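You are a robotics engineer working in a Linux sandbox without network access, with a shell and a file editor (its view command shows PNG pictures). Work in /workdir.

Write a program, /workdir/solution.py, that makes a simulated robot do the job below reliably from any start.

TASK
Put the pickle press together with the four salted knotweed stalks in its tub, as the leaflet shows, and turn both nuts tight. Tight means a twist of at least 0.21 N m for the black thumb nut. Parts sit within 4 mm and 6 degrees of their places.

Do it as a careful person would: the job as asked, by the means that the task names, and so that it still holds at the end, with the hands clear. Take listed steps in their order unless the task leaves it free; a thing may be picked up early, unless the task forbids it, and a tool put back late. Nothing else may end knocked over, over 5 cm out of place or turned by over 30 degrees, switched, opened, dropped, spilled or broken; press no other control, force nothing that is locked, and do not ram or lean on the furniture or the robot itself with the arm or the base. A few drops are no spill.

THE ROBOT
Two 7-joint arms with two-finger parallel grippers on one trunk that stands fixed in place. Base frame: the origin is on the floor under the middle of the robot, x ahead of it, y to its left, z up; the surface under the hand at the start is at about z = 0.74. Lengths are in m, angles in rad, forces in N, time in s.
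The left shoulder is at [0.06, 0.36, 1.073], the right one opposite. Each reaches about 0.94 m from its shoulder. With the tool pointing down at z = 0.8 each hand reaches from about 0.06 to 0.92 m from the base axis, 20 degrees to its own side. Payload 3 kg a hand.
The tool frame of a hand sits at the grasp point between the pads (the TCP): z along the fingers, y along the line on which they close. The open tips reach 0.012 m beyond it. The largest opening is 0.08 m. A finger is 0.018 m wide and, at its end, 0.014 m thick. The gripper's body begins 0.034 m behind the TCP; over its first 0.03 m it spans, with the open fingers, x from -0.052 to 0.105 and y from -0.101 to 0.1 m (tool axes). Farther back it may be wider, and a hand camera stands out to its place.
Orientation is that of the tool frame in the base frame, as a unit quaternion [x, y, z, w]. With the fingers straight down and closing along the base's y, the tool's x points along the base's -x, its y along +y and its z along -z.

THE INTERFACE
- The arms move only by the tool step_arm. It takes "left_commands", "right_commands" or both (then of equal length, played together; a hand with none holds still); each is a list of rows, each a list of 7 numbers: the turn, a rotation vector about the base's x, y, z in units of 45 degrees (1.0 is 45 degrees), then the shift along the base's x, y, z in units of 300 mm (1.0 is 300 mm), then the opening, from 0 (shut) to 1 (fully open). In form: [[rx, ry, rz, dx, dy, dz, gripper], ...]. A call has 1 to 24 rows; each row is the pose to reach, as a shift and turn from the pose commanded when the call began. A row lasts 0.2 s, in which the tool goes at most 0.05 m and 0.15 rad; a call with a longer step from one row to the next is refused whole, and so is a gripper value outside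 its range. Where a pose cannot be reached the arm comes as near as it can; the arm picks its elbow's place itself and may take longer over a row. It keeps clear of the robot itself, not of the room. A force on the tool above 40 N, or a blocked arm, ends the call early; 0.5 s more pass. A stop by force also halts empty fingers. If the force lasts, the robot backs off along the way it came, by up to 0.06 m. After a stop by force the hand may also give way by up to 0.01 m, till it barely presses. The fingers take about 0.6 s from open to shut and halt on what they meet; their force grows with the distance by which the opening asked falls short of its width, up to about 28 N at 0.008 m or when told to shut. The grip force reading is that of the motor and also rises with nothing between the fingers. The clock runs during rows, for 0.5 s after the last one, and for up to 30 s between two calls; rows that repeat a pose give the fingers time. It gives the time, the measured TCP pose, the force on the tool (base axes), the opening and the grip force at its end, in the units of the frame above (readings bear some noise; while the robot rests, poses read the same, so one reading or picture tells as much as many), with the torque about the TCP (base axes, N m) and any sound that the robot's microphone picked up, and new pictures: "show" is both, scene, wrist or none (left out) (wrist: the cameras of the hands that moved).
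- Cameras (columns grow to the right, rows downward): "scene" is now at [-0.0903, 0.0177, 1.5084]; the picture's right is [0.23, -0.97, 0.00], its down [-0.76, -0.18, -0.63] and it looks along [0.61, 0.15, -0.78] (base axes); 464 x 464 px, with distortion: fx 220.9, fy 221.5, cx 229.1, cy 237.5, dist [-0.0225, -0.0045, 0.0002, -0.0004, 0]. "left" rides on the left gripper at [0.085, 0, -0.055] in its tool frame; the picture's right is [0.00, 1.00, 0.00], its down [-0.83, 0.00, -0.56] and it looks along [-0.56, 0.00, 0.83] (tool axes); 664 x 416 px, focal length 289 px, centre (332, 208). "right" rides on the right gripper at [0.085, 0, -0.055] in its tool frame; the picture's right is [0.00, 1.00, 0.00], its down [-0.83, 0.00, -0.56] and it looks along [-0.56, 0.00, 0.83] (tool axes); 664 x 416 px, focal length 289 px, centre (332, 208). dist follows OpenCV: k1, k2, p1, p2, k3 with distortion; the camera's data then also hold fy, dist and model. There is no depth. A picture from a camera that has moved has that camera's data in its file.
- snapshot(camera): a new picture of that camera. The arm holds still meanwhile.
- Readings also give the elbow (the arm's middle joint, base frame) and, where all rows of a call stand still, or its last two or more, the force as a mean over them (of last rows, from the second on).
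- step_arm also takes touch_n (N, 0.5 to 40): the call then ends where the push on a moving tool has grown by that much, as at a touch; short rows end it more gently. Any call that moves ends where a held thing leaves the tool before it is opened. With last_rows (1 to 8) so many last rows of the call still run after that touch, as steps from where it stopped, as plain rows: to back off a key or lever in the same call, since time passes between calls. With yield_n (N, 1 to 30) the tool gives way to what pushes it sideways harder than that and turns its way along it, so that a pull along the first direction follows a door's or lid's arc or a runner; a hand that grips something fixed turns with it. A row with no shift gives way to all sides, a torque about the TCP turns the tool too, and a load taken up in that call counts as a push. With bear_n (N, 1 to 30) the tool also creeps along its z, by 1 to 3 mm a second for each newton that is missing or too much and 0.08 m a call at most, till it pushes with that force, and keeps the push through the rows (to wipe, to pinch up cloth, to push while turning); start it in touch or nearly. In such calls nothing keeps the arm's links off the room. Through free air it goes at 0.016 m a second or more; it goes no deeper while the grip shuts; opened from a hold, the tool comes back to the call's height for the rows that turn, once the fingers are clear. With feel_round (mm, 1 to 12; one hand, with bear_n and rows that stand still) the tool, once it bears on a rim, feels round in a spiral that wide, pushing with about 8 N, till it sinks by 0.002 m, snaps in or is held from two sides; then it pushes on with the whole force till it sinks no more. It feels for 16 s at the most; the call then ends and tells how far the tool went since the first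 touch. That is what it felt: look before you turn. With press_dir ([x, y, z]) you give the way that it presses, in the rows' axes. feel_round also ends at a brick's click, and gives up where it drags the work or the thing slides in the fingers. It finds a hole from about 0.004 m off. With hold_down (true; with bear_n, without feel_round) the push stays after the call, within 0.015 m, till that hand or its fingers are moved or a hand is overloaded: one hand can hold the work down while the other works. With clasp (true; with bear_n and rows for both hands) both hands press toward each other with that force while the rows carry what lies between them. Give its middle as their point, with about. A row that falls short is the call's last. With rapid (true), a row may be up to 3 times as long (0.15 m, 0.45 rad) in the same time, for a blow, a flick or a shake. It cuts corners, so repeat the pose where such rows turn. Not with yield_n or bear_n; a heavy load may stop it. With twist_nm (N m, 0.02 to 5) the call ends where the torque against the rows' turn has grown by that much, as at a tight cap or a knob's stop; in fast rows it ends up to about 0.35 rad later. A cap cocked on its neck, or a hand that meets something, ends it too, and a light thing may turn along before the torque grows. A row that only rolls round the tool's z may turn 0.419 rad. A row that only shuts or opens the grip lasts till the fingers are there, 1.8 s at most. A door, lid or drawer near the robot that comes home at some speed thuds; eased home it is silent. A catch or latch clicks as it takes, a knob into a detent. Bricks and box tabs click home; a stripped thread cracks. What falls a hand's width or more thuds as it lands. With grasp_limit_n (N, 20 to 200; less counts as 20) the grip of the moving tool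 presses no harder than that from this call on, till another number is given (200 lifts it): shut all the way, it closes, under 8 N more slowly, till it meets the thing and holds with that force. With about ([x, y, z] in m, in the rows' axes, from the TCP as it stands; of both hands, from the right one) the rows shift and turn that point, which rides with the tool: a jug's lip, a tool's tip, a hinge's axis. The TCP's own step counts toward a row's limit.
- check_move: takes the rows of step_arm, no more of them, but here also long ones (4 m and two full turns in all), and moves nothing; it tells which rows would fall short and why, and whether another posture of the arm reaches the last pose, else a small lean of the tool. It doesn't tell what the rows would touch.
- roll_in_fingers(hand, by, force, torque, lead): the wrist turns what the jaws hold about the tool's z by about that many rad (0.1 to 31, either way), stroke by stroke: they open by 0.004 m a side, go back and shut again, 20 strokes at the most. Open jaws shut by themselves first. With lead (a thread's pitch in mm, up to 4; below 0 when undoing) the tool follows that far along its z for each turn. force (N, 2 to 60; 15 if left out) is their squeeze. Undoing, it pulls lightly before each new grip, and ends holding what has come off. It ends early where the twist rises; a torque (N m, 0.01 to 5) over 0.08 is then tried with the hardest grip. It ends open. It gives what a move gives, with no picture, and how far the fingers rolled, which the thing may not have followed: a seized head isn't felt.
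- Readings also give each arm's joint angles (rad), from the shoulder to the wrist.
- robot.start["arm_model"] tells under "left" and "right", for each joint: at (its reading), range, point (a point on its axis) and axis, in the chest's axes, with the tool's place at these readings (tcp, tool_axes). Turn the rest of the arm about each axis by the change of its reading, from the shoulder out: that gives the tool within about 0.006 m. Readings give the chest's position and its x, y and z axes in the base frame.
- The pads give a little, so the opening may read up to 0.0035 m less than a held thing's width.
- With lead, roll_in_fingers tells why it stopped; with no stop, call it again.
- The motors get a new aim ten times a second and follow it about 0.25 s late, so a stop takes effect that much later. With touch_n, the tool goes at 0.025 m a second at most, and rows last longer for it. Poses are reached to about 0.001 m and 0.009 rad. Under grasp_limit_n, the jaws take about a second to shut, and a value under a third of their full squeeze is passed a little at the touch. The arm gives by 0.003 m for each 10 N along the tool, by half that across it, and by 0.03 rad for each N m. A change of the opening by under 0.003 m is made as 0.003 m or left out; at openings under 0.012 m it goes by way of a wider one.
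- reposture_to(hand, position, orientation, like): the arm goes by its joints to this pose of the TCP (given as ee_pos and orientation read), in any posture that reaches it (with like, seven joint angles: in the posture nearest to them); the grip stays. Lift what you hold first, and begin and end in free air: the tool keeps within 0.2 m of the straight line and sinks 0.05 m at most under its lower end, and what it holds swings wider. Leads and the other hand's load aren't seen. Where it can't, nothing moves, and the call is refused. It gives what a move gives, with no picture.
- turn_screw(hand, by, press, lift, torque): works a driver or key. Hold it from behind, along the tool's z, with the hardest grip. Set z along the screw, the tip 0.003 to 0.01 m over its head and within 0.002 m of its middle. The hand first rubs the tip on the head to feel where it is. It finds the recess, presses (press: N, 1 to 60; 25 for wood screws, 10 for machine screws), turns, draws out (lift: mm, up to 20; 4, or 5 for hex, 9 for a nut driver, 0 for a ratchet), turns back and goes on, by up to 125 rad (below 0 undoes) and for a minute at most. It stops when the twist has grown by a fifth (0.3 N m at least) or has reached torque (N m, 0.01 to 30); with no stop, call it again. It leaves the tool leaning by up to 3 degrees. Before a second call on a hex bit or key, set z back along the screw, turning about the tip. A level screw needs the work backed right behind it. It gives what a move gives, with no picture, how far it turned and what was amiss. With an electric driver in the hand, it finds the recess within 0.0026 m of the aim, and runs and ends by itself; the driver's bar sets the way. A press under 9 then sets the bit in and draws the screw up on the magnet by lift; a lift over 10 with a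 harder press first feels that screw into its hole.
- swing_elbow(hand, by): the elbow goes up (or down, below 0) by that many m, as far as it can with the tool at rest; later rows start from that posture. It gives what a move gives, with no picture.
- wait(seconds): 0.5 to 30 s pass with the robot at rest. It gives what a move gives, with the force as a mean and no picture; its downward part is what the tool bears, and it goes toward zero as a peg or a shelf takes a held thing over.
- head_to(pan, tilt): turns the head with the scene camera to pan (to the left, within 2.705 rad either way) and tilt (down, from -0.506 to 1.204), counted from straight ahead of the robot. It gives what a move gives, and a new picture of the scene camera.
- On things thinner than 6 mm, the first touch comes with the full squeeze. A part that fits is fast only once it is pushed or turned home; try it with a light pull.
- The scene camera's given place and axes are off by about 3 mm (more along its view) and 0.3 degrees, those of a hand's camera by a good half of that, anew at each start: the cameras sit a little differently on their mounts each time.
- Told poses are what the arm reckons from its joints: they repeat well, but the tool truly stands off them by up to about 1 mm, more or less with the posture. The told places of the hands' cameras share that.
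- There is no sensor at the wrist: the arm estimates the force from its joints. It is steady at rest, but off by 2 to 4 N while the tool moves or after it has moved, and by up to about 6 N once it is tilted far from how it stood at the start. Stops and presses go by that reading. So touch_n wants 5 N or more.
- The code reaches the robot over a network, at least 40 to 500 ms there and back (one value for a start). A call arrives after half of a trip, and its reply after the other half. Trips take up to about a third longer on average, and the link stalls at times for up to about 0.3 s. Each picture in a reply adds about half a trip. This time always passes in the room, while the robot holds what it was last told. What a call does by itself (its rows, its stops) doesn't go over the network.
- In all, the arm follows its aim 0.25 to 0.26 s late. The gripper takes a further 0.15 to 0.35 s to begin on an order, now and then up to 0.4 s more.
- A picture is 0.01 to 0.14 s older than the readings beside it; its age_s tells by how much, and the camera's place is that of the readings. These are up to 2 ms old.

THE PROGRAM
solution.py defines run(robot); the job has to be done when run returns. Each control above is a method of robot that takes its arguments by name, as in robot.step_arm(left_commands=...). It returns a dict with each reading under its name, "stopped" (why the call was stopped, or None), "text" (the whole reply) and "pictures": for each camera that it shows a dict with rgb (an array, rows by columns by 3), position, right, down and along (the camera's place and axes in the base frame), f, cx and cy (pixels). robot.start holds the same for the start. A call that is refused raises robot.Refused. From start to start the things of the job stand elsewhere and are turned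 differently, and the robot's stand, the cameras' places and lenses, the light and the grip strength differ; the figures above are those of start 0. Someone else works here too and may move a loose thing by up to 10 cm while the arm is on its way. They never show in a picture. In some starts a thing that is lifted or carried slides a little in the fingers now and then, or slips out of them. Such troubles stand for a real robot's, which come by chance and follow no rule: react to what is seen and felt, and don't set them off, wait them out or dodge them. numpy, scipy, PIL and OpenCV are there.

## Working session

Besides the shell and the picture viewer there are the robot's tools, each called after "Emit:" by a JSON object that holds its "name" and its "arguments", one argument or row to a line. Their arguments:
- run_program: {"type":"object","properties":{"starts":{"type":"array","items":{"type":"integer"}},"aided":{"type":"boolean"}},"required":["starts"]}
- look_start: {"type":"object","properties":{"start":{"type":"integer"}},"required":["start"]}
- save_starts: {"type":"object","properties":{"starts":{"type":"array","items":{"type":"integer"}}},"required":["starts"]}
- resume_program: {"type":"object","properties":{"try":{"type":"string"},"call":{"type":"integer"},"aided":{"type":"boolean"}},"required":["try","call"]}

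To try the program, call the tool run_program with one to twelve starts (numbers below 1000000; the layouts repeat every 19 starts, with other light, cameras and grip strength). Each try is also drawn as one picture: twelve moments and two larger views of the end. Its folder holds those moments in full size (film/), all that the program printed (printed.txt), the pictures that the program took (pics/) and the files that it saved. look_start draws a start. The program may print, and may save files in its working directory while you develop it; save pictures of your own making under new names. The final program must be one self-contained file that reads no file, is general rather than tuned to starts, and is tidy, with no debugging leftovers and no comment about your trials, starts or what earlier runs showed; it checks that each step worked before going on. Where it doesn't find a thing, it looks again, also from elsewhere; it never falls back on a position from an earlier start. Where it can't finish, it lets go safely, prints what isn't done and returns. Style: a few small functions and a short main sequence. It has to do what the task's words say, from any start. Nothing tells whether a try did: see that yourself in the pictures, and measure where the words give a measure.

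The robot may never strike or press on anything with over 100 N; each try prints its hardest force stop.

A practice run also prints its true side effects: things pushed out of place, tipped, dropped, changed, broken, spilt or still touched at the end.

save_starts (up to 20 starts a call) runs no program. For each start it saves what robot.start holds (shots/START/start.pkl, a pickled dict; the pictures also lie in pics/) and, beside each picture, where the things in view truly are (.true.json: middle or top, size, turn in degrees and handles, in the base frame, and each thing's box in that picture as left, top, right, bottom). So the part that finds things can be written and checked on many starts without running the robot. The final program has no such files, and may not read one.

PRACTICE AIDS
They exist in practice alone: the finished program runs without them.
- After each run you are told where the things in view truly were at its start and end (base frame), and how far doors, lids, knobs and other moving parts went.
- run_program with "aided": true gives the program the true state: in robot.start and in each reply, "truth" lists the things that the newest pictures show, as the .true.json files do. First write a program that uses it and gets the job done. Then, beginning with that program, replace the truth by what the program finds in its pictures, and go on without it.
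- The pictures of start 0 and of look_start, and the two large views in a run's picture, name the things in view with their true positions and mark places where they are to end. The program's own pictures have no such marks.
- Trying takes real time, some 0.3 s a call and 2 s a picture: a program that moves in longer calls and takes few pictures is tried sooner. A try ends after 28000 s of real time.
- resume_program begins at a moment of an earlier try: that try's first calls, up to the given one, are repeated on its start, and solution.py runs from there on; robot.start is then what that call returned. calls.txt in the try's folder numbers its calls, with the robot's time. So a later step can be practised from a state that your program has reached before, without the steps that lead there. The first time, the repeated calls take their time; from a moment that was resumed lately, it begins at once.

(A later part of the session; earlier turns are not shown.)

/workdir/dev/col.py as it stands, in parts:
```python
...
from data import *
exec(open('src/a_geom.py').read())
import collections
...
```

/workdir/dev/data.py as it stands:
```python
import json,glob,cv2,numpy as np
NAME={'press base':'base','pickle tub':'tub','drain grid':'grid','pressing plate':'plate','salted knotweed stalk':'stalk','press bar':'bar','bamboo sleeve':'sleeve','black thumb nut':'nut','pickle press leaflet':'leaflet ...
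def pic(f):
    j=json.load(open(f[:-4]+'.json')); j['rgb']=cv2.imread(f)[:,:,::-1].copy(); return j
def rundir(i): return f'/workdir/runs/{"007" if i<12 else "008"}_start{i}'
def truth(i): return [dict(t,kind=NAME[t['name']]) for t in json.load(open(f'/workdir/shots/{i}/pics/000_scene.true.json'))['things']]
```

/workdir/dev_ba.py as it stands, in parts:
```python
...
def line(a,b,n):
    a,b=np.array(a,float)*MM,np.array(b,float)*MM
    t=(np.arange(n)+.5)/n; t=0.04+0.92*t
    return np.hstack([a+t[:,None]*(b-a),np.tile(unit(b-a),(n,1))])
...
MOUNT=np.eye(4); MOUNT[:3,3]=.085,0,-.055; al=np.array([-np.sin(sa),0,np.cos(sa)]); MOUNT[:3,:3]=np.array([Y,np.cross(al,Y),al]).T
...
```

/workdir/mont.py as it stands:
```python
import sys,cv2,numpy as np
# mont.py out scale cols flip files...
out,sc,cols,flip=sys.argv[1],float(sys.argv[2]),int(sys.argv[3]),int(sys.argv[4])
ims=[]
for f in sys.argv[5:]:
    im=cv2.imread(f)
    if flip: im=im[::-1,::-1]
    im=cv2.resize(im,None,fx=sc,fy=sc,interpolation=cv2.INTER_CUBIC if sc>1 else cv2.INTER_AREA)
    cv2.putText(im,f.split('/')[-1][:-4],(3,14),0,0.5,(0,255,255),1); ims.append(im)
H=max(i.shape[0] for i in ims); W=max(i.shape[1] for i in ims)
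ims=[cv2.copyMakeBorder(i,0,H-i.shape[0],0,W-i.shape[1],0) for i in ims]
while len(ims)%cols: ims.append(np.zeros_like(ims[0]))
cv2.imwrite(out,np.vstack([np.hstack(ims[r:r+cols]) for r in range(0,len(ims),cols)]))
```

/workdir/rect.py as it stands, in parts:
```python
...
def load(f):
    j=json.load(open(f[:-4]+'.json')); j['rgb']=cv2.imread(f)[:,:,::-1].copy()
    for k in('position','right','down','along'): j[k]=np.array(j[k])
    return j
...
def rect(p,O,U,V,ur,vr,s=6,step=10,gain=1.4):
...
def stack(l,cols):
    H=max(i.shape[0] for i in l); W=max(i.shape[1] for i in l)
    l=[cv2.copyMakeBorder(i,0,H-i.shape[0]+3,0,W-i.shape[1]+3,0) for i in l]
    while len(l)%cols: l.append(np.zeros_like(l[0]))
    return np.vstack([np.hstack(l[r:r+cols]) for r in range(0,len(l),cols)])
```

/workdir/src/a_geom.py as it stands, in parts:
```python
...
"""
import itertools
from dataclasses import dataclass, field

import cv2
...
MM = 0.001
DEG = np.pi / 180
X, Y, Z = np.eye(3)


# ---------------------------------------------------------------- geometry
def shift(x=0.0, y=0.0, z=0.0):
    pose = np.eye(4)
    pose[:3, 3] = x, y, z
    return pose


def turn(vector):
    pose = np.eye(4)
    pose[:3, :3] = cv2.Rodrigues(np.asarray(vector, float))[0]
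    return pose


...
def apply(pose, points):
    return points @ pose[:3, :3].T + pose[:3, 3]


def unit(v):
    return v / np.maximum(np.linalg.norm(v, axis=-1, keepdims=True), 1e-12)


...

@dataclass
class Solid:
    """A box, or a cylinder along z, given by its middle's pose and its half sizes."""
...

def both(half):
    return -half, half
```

View /workdir/v/s0.png

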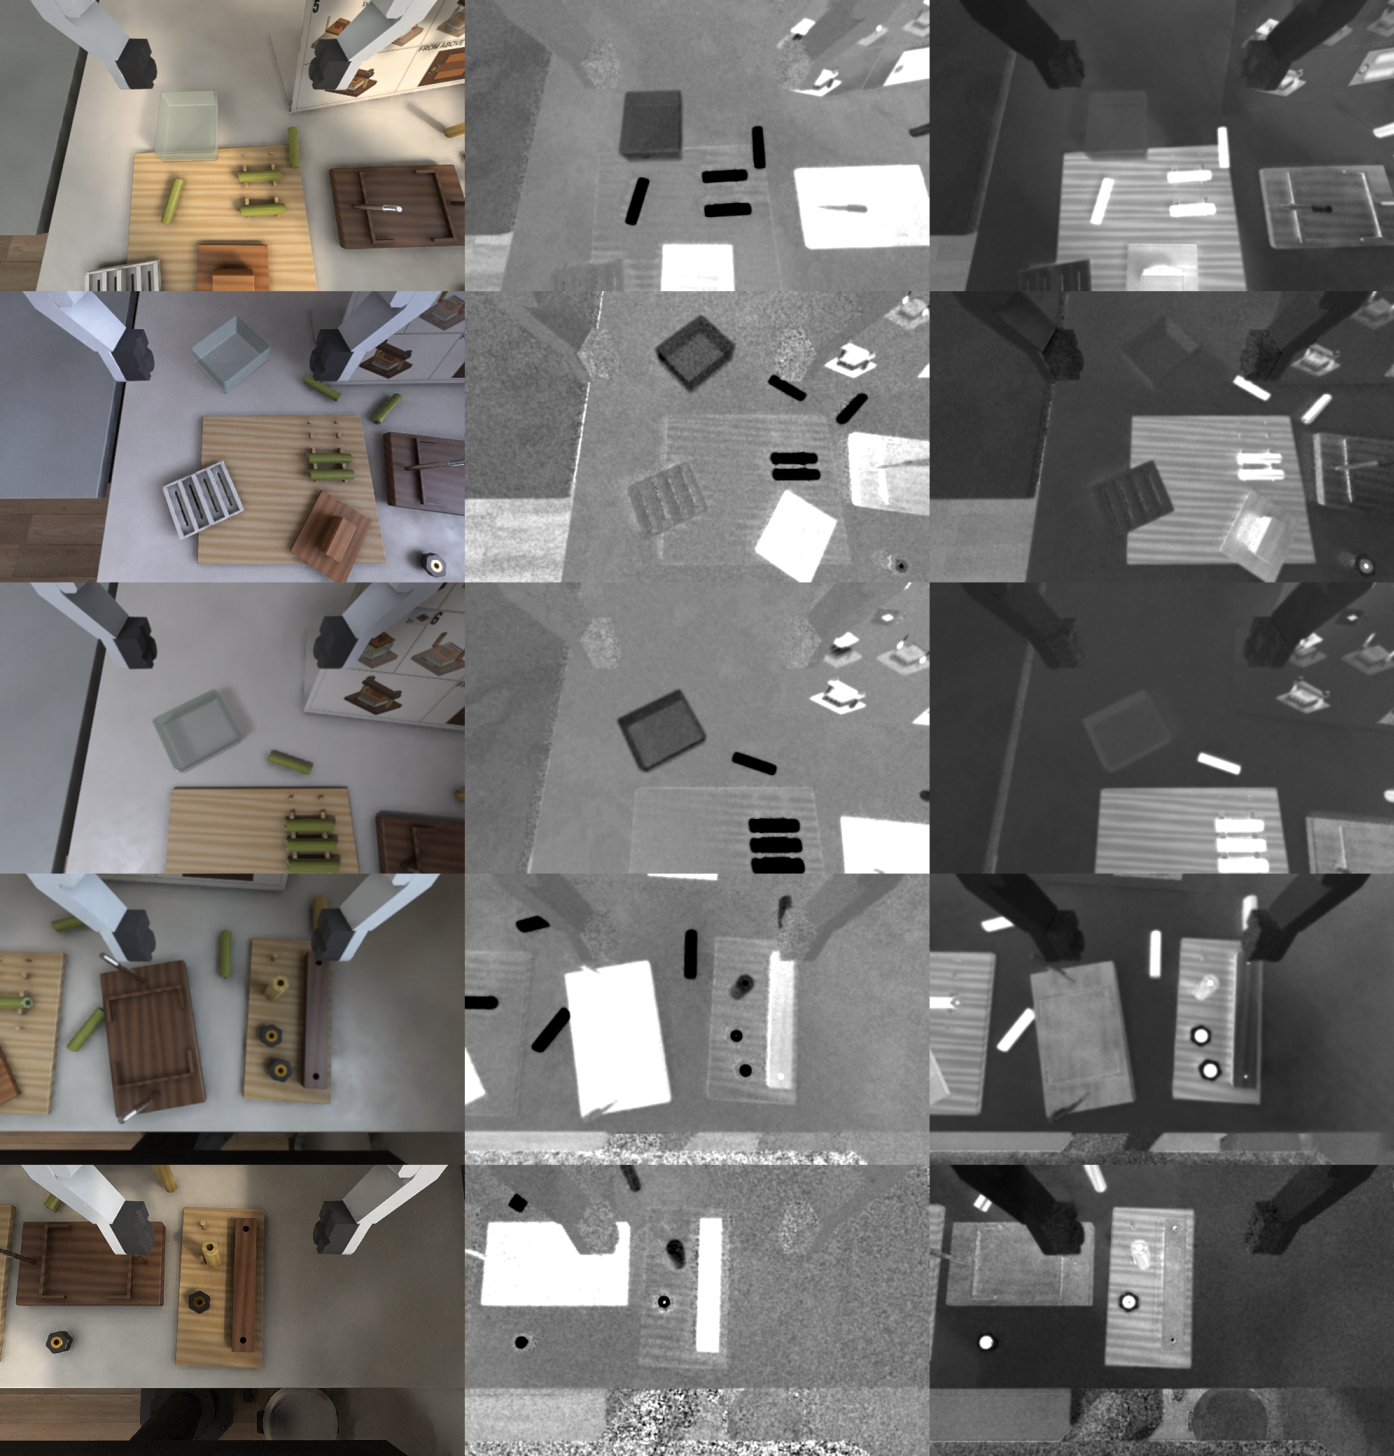

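```bash
cd /workdir && cat > dev/fing.py <<'E'
import sys; sys.path.insert(0,'dev')
from data import *
fs=[f for f in sorted(glob.glob('runs/002_start0/pics/*_left.png'))]+[f for f in sorted(glob.glob('runs/007_start0/pics/*_left.png'))]
im=np.median([cv2.imread(f) for f in fs],axis=0).astype(np.uint8)
x0,x1,y0,y1=130,250,280,380; s=9
c=cv2.resize(im[y0:y1,x0:x1],None,fx=s,fy=s,interpolation=cv2.INTER_CUBIC); c=(255*(c/255.)**.7).astype(np.uint8)
for x in range(x0,x1,10): cv2.line(c,((x-x0)*s+s//2,0),((x-x0)*s+s//2,8),(0,0,255)); cv2.putText(c,str(x),((x-x0)*s,22),0,.45,(0,0,255))
for y in range(y0,y1,10): cv2.line(c,(0,(y-y0)*s+s//2),(8,(y-y0)*s+s//2),(0,0,255)); cv2.putText(c,str(y),(10,(y-y0)*s+8),0,.45,(0,0,255))
cv2.imwrite('v/s0.png',c); print(len(fs))
E
python3 dev/fing.py
```

```text
10
```

View /workdir/v/s0.png

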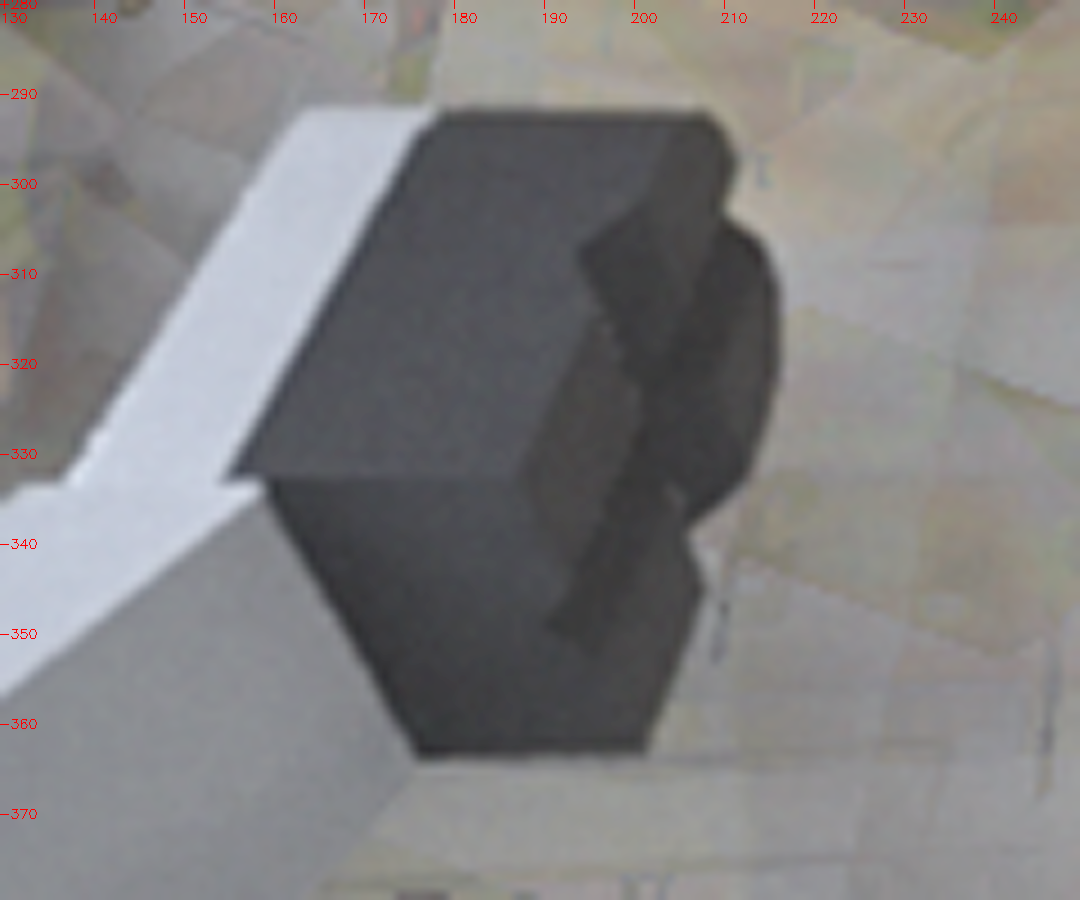

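```bash
cd /workdir && python3 - <<'E'
import pickle,numpy as np
exec(open('dev_ba.py').read().split("if __name__")[0])
D,parts,cal=pickle.load(open('ba.pkl','rb'))
for k in D: print(k,{a:round(float(x),1) for a,x in D[k].items()})
for k,T in parts: print(k,T[:3,3].round(4),np.degrees(np.arctan2(T[1,0],T[0,0])).round(2),T[:3,2].round(3))
e=cal['left']; T=MOUNT@shift(*e[:3])@turn(e[3:])
for (u,v),x in(((177.8,291.7),8.8),((155,332.6),8.8),((208,291.7),8.8),((159,333.2),8.8),((176,363.5),-8.8),((201.3,363.5),-8.8),((207.5,346),-8.8),((163,291.5),8.8),((137,333.5),8.8)):
    d=T[:3,:3]@[(u-332)/289.2,(v-208)/289.2,1]; t=(x*MM-T[0,3])/d[0]; print(((T[:3,3]+t*d)/MM).round(2))
E
ls runs/004_start0/pics | wc -l; ls runs/004_start0 | head -20
```

```text
base {'L': 106.7, 'W': 64.6, 'H': 19.0, 'fi': 61.3, 'fo': 66.1, 'gi': 51.2, 'go': 56.2, 'fh': 27.0, 'r': 3.8, 'rx': 82.9, 'top': 114.7, 'rt': 3.9}
tub {'L': 59.1, 'W': 48.8, 'H': 45.1, 'l': 57.6, 'w': 48.0, 'h': 0.1, 'Lb': 57.7, 'Wb': 48.1}
grid {'L': 55.3, 'W': 44.0, 'f': 4.1, 'c': 3.3, 'cw': 42.2, 'H': 19.0, 'h': 11.9, 'a0': 22.7, 'a1': 29.2, 'b0': 48.8, 'w': 40.9, 's': 1.9, 'sl': 30.0, 'p0': 13.0, 'p1': 39.0}
plate {'L': 55.4, 'W': 45.0, 'h': 7.1, 'l': 29.4, 'w': 11.9, 'H': 34.3}
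bar {'L': 99.7, 'W': 15.7, 'H': 15.7, 'r': 4.6, 'x': 82.9}
sleeve {'R': 10.3, 'r': 4.3, 'H': 30.3}
stalk {'R': 8.2, 'r': 3.7, 'H': 36.7}
nut {'R': 15.9, 'lobe': 0.9, 'h': 7.9, 'H': 17.0, 'Hk': 15.7, 'hub': 9.3, 'r': 3.9, 'b': 8.3}
leaflet {'lean': 31.6, 'W': 204.6, 'L': 322.0, 'x0': 43.0, 'x1': 156.6, 'y0': 10.7, 'y1': 79.4}
board {'L': 150.1, 'W': 125.1, 'H': 7.1}
fboard {'L': 64.3, 'W': 124.2, 'H': 8.2}
base [ 0.4618 -0.0031  0.7396] -4.5 [-0.  0.  1.]
tub [0.488  0.3528 0.7491] -88.52 [0.002 0.    1.   ]
grid [0.3587 0.3496 0.749 ] -88.39 [ 0.001 -0.002  1.   ]
plate [0.3464 0.1795 0.7495] 163.09 [-0.001 -0.001  1.   ]
bar [ 0.4657 -0.2582  0.7488] -4.84 [ 0. -0.  1.]
sleeve [ 0.4566 -0.1703  0.7797] 0.0 [-0.002 -0.     1.   ]
sleeve [ 0.5111 -0.1123  0.7496] 100.01 [-0.179  0.984  0.003]
nut [ 0.4056 -0.1793  0.749 ] 0.03 [-0. -0.  1.]
nut [ 0.2914 -0.0423  0.7401] 11.89 [ 0. -0.  1.]
stalk [0.4423 0.2022 0.7573] 92.98 [ 0.028 -1.    -0.001]
stalk [0.4702 0.203  0.7573] 92.93 [ 0.029 -1.    -0.003]
stalk [0.6003 0.2584 0.7483] 94.4 [-0.049  0.999  0.001]
leaflet [ 0.625  -0.0217  0.7453] -85.76 [-0.     0.002  1.   ]
board [0.4268 0.2772 0.7401] -88.37 [-0.001  0.003  1.   ]
fboard [ 0.4356 -0.2093  0.74  ] -89.95 [ 0.    -0.001  1.   ]
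[  8.8  -48.7    9.01]
[  8.8  -48.81  -5.88]
[  8.8  -38.63   9.04]
[  8.8  -47.55  -6.07]
[ -8.8  -48.03  -5.66]
[ -8.8  -39.78  -5.65]
[ -8.8  -39.88   0.33]
[  8.8  -53.67   9.08]
[  8.8  -53.88  -6.17]
88
calls.txt
film
film.png
pics
printed.txt
snap_001_left.pkl
snap_002_left.pkl
snap_003_left.pkl
snap_004_left.pkl
snap_005_left.pkl
snap_006_left.pkl
snap_007_left.pkl
snap_008_left.pkl
snap_009_left.pkl
snap_010_left.pkl
snap_011_left.pkl
snap_012_left.pkl
snap_013_left.pkl
snap_014_left.pkl
snap_015_left.pkl
```

```bash
cd /workdir && ls runs/004_start0/pics/*.png | tr '\n' ' ' | sed 's#runs/004_start0/pics/##g'; python3 mont.py v/s0.png 0.5 5 1 $(ls runs/004_start0/pics/*.png | grep -v '/000_' | head -30)
```

```text
000_left.png 000_right.png 000_scene.png 005_left.png 012_left.png 017_left.png 022_left.png 027_left.png 034_left.png 039_left.png 044_left.png 049_left.png 056_left.png 061_left.png 066_left.png 071_left.png 078_left.png 083_left.png 088_left.png 093_left.png 100_left.png 105_left.png 109_left.png 114_left.png 121_left.png 126_left.png 130_left.png 135_left.png 142_left.png 146_left.png 151_left.png 157_right.png 163_right.png 168_right.png 173_right.png 177_right.png 184_right.png 188_right.png 193_right.png 197_right.png 204_right.png 208_right.png 212_right.png 215_right.png 
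```

View /workdir/v/s0.png

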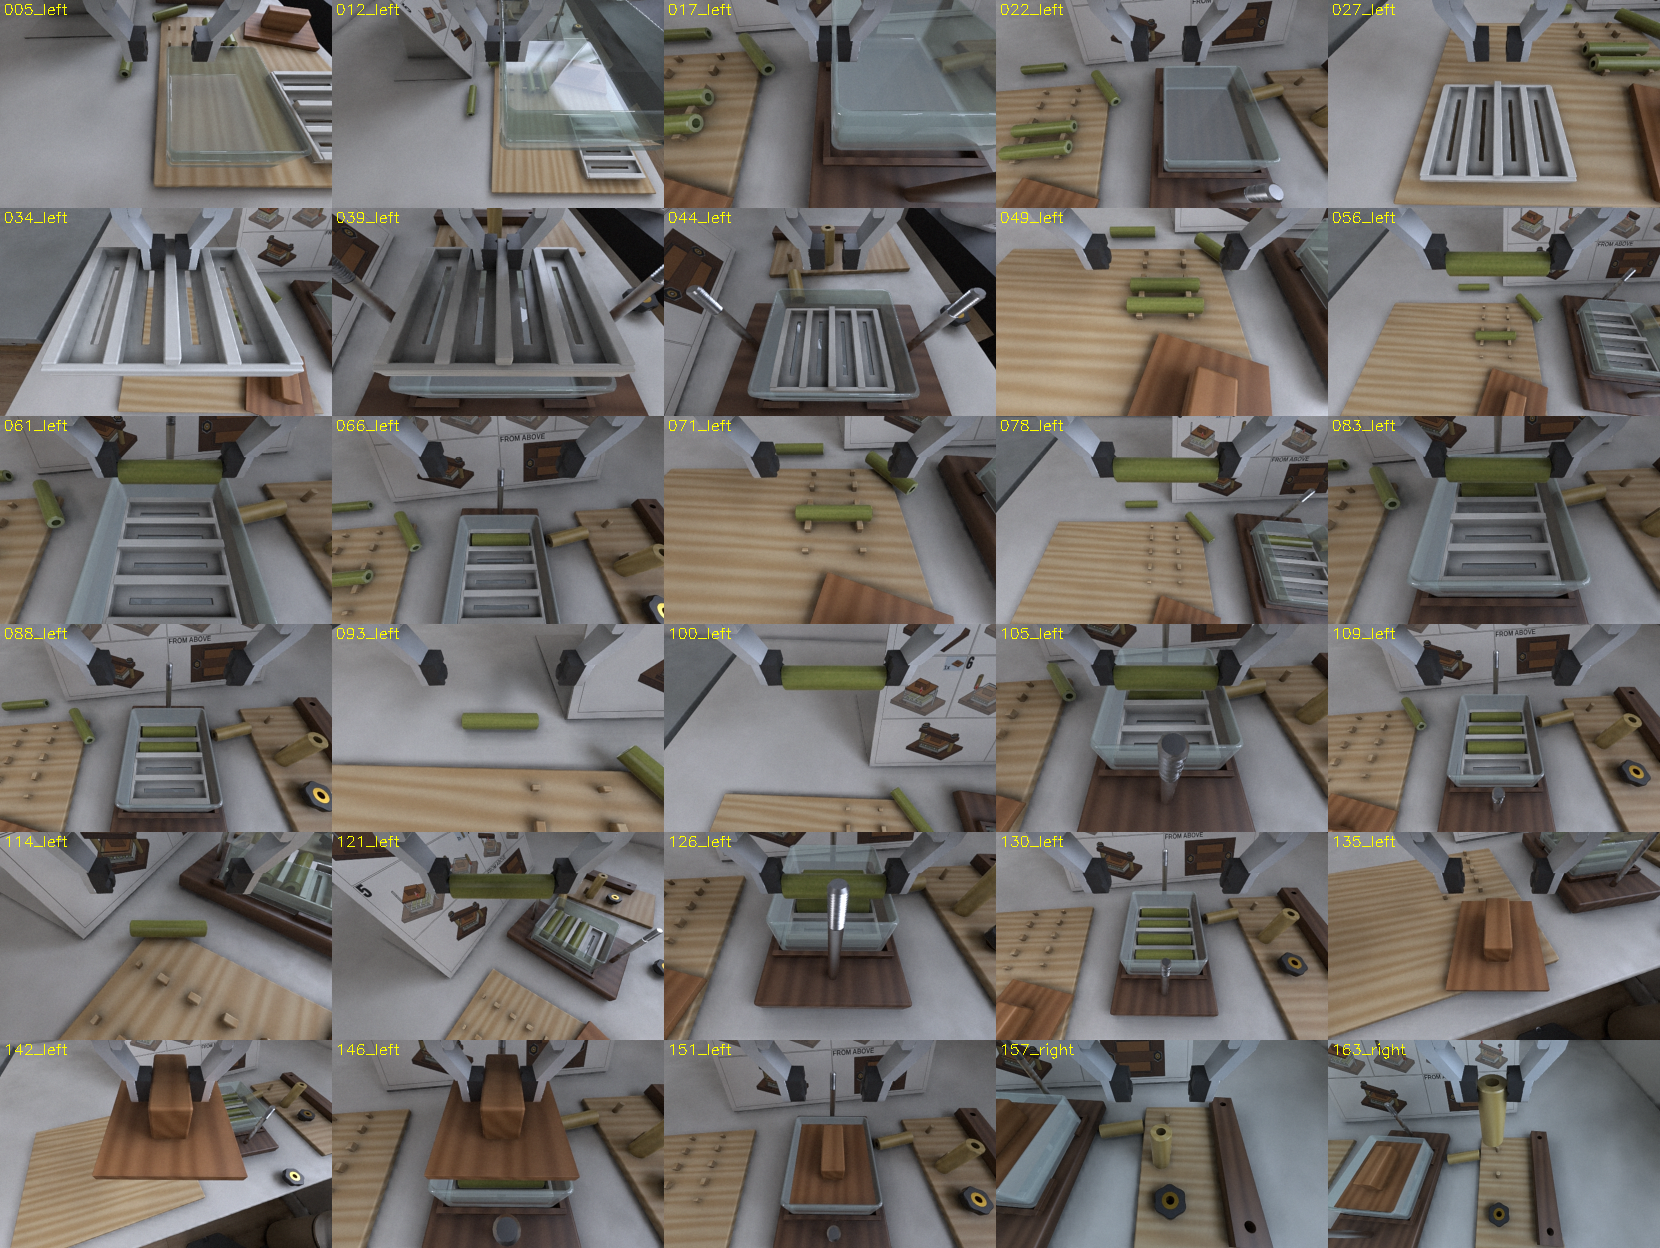

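```bash
cd /workdir && python3 - <<'E'
s=open('src/a_geom.py').read()
s=s[:s.index('@dataclass\nclass Solid')]
s=s.replace('''import itertools
from dataclasses import dataclass, field
''','''import heapq
import itertools
from dataclasses import dataclass, field, replace
from functools import lru_cache
''')
s=s.replace('''X, Y, Z = np.eye(3)
''','''X, Y, Z = np.eye(3)
TABLE = 0.74
''')
s+='''def both(half):
    return -half, half


def ramp(value, zero, one):
    return np.clip((value - zero) / (one - zero), 0, 1)


@dataclass
class Solids:
    """Boxes and cylinders (along z), each given by its middle's pose and its half sizes."""
    pose: np.ndarray
    half: np.ndarray
    round: np.ndarray

    def at(self, pose):
        return Solids(pose @ self.pose, self.half, self.round)

    def local(self, points):
        return (points - self.pose[:, None, :3, 3]) @ self.pose[:, :3, :3]

    def outside(self, points):
        """Signed distances, solids by points."""
        q = np.abs(self.local(points))
        q[self.round, :, 0] = np.hypot(q[self.round, :, 0], q[self.round, :, 1])
        q[self.round, :, 1] = -1
        q -= self.half[:, None]
        deepest = np.maximum(np.maximum(q[..., 0], q[..., 1]), q[..., 2])
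        q = np.maximum(q, 0)
        return np.sqrt(np.einsum("snk,snk->sn", q, q)) + np.minimum(deepest, 0)

    def distance(self, points):
        return self.outside(points).min(0, initial=1)

    def near(self, points, reach):
        """Those of the solids that come within this reach of any of the points."""
        keep = self.outside(points).min(1) < reach
        return Solids(self.pose[keep], self.half[keep], self.round[keep])

    def entry(self, starts, ends):
        """How far along each ray it first enters a solid: below 1 if before its end."""
        origin = self.local(np.atleast_2d(starts))
        ray = self.local(ends) - origin + 1e-12
        half = self.half[:, None] - 0.25 * MM
        a, b = (-half - origin) / ray, (half - origin) / ray
        enter, leave = np.minimum(a, b).max(2), np.maximum(a, b).min(2)
        square = (ray[..., :2] ** 2).sum(2)
        mid = -(ray[..., :2] * origin[..., :2]).sum(2) / square
        spread = mid ** 2 - ((origin[..., :2] ** 2).sum(2) - half[..., 0] ** 2) / square
        root = np.where(self.round[:, None], np.sqrt(np.maximum(spread, 0)), np.inf)
        enter, leave = np.maximum(enter, mid - root), np.minimum(leave, mid + root)
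        return np.where((enter < leave) & (leave > 0), enter, 1).min(0, initial=1)

    def skin(self, step):
        """Points all over the surfaces, about a step apart."""
        out = []
        for pose, half, is_round in zip(self.pose, self.half, self.round):
            axes = [np.linspace(-1, 1, int(np.ceil(2 * h / step)) + 1) for h in half]
            q = np.stack(np.meshgrid(*axes), -1).reshape(-1, 3)
            q = q[np.abs(q).max(1) == 1]
            if is_round:
                q[:, :2] = unit(q[:, :2]) * np.abs(q[:, :2]).max(1, keepdims=True)
            out.append(apply(pose, q * half))
        return np.vstack(out)


def union(*solids):
    return Solids(*(np.concatenate([getattr(s, key) for s in solids]) for key in ("pose", "half", "round")))


def box(xs, ys, zs):
    """A box between these bounds, in mm."""
    bounds = np.array([xs, ys, zs]) * MM
    return Solids(shift(*bounds.mean(1))[None], np.ptp(bounds, axis=1)[None] / 2, np.array([False]))


def cylinder(radius, zs, x=0.0, y=0.0):
    """An upright cylinder, in mm."""
    return replace(box((x - radius, x + radius), (y - radius, y + radius), zs), round=np.array([True]))
'''
open('src/a_geom.py','w').write(s)
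E
cat > dev/leaf.py <<'E'
import sys; sys.path.insert(0,'dev')
from data import *
exec(open('src/a_geom.py').read())
T=shift(.625,-.0217,.7453)@turn([0,0,-85.76*DEG])@turn([np.pi/2-31.6*DEG,0,0])
import rect
out=[]
for f in sorted(glob.glob('runs/002_start0/pics/0*[ht].png'))[:6]:
    p=rect.load(f); out.append(rect.rect(p,T[:3,3],T[:3,0],T[:3,1],(-230,230),(-20,340),s=1.15,step=50,gain=1.2))
cv2.imwrite('v/s0.png',rect.stack(out,3))
E
PYTHONPATH=. python3 dev/leaf.py
```

```text
Traceback (most recent call last):
  File "/workdir/dev/leaf.py", line 2, in <module>
    from data import *
  File "/workdir/dev/data.py", line 1, in <module>
    import json,glob,cv2,numpy as np
ModuleNotFoundError: No module named 'cv2'
```

View /workdir/v/s0.png

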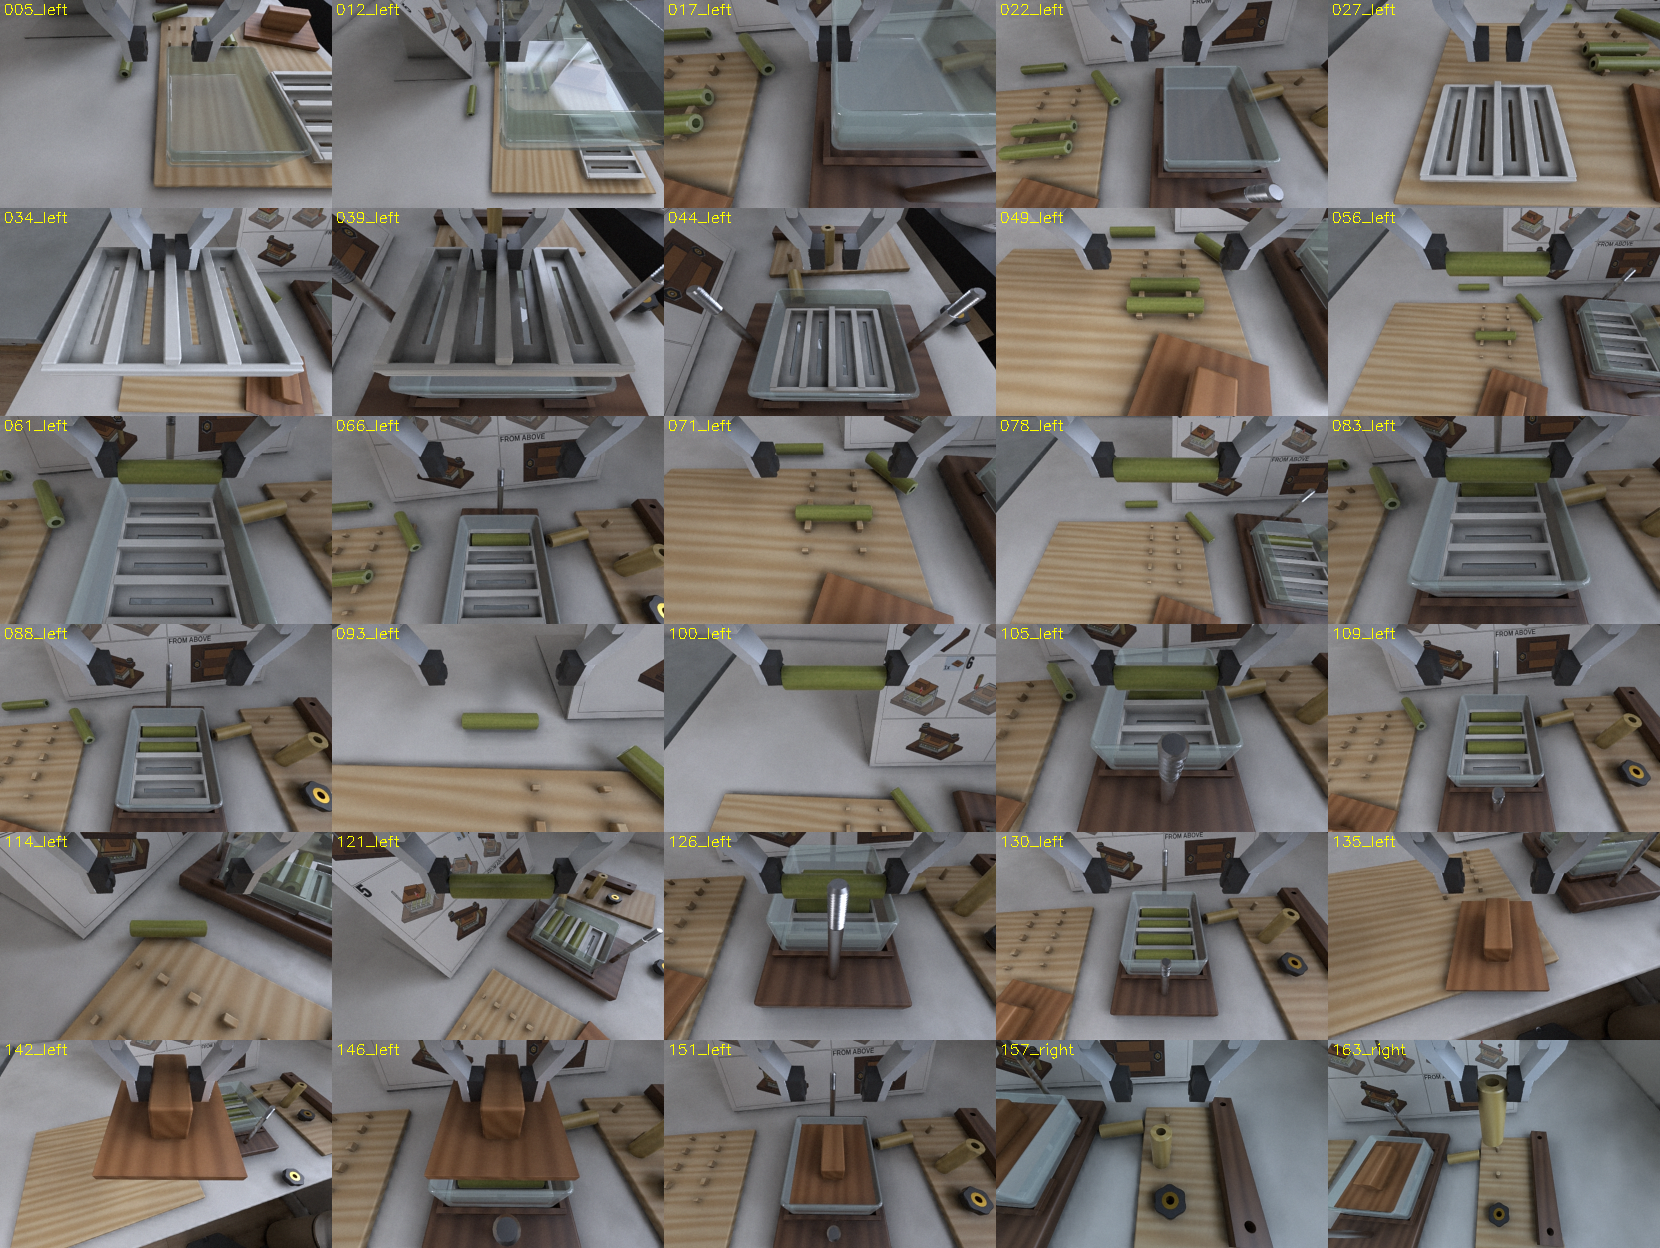

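```bash
cd /workdir && sed -i "s#sys.path.insert(0,'dev')#sys.path[:0]=['dev','.']#" dev/leaf.py && sed -i "s#for f in sorted(glob.glob('runs/002_start0/pics/0\*\[ht\].png'))\[:6\]:#for f in ['start0/pics/000_left.png','runs/007_start0/pics/000_right.png','runs/007_start0/pics/001_right.png']+sorted(glob.glob('runs/002_start0/pics/0*[ht].png'))[2:5]:#" dev/leaf.py && python3 dev/leaf.py && echo ok
```

```text
ok
```

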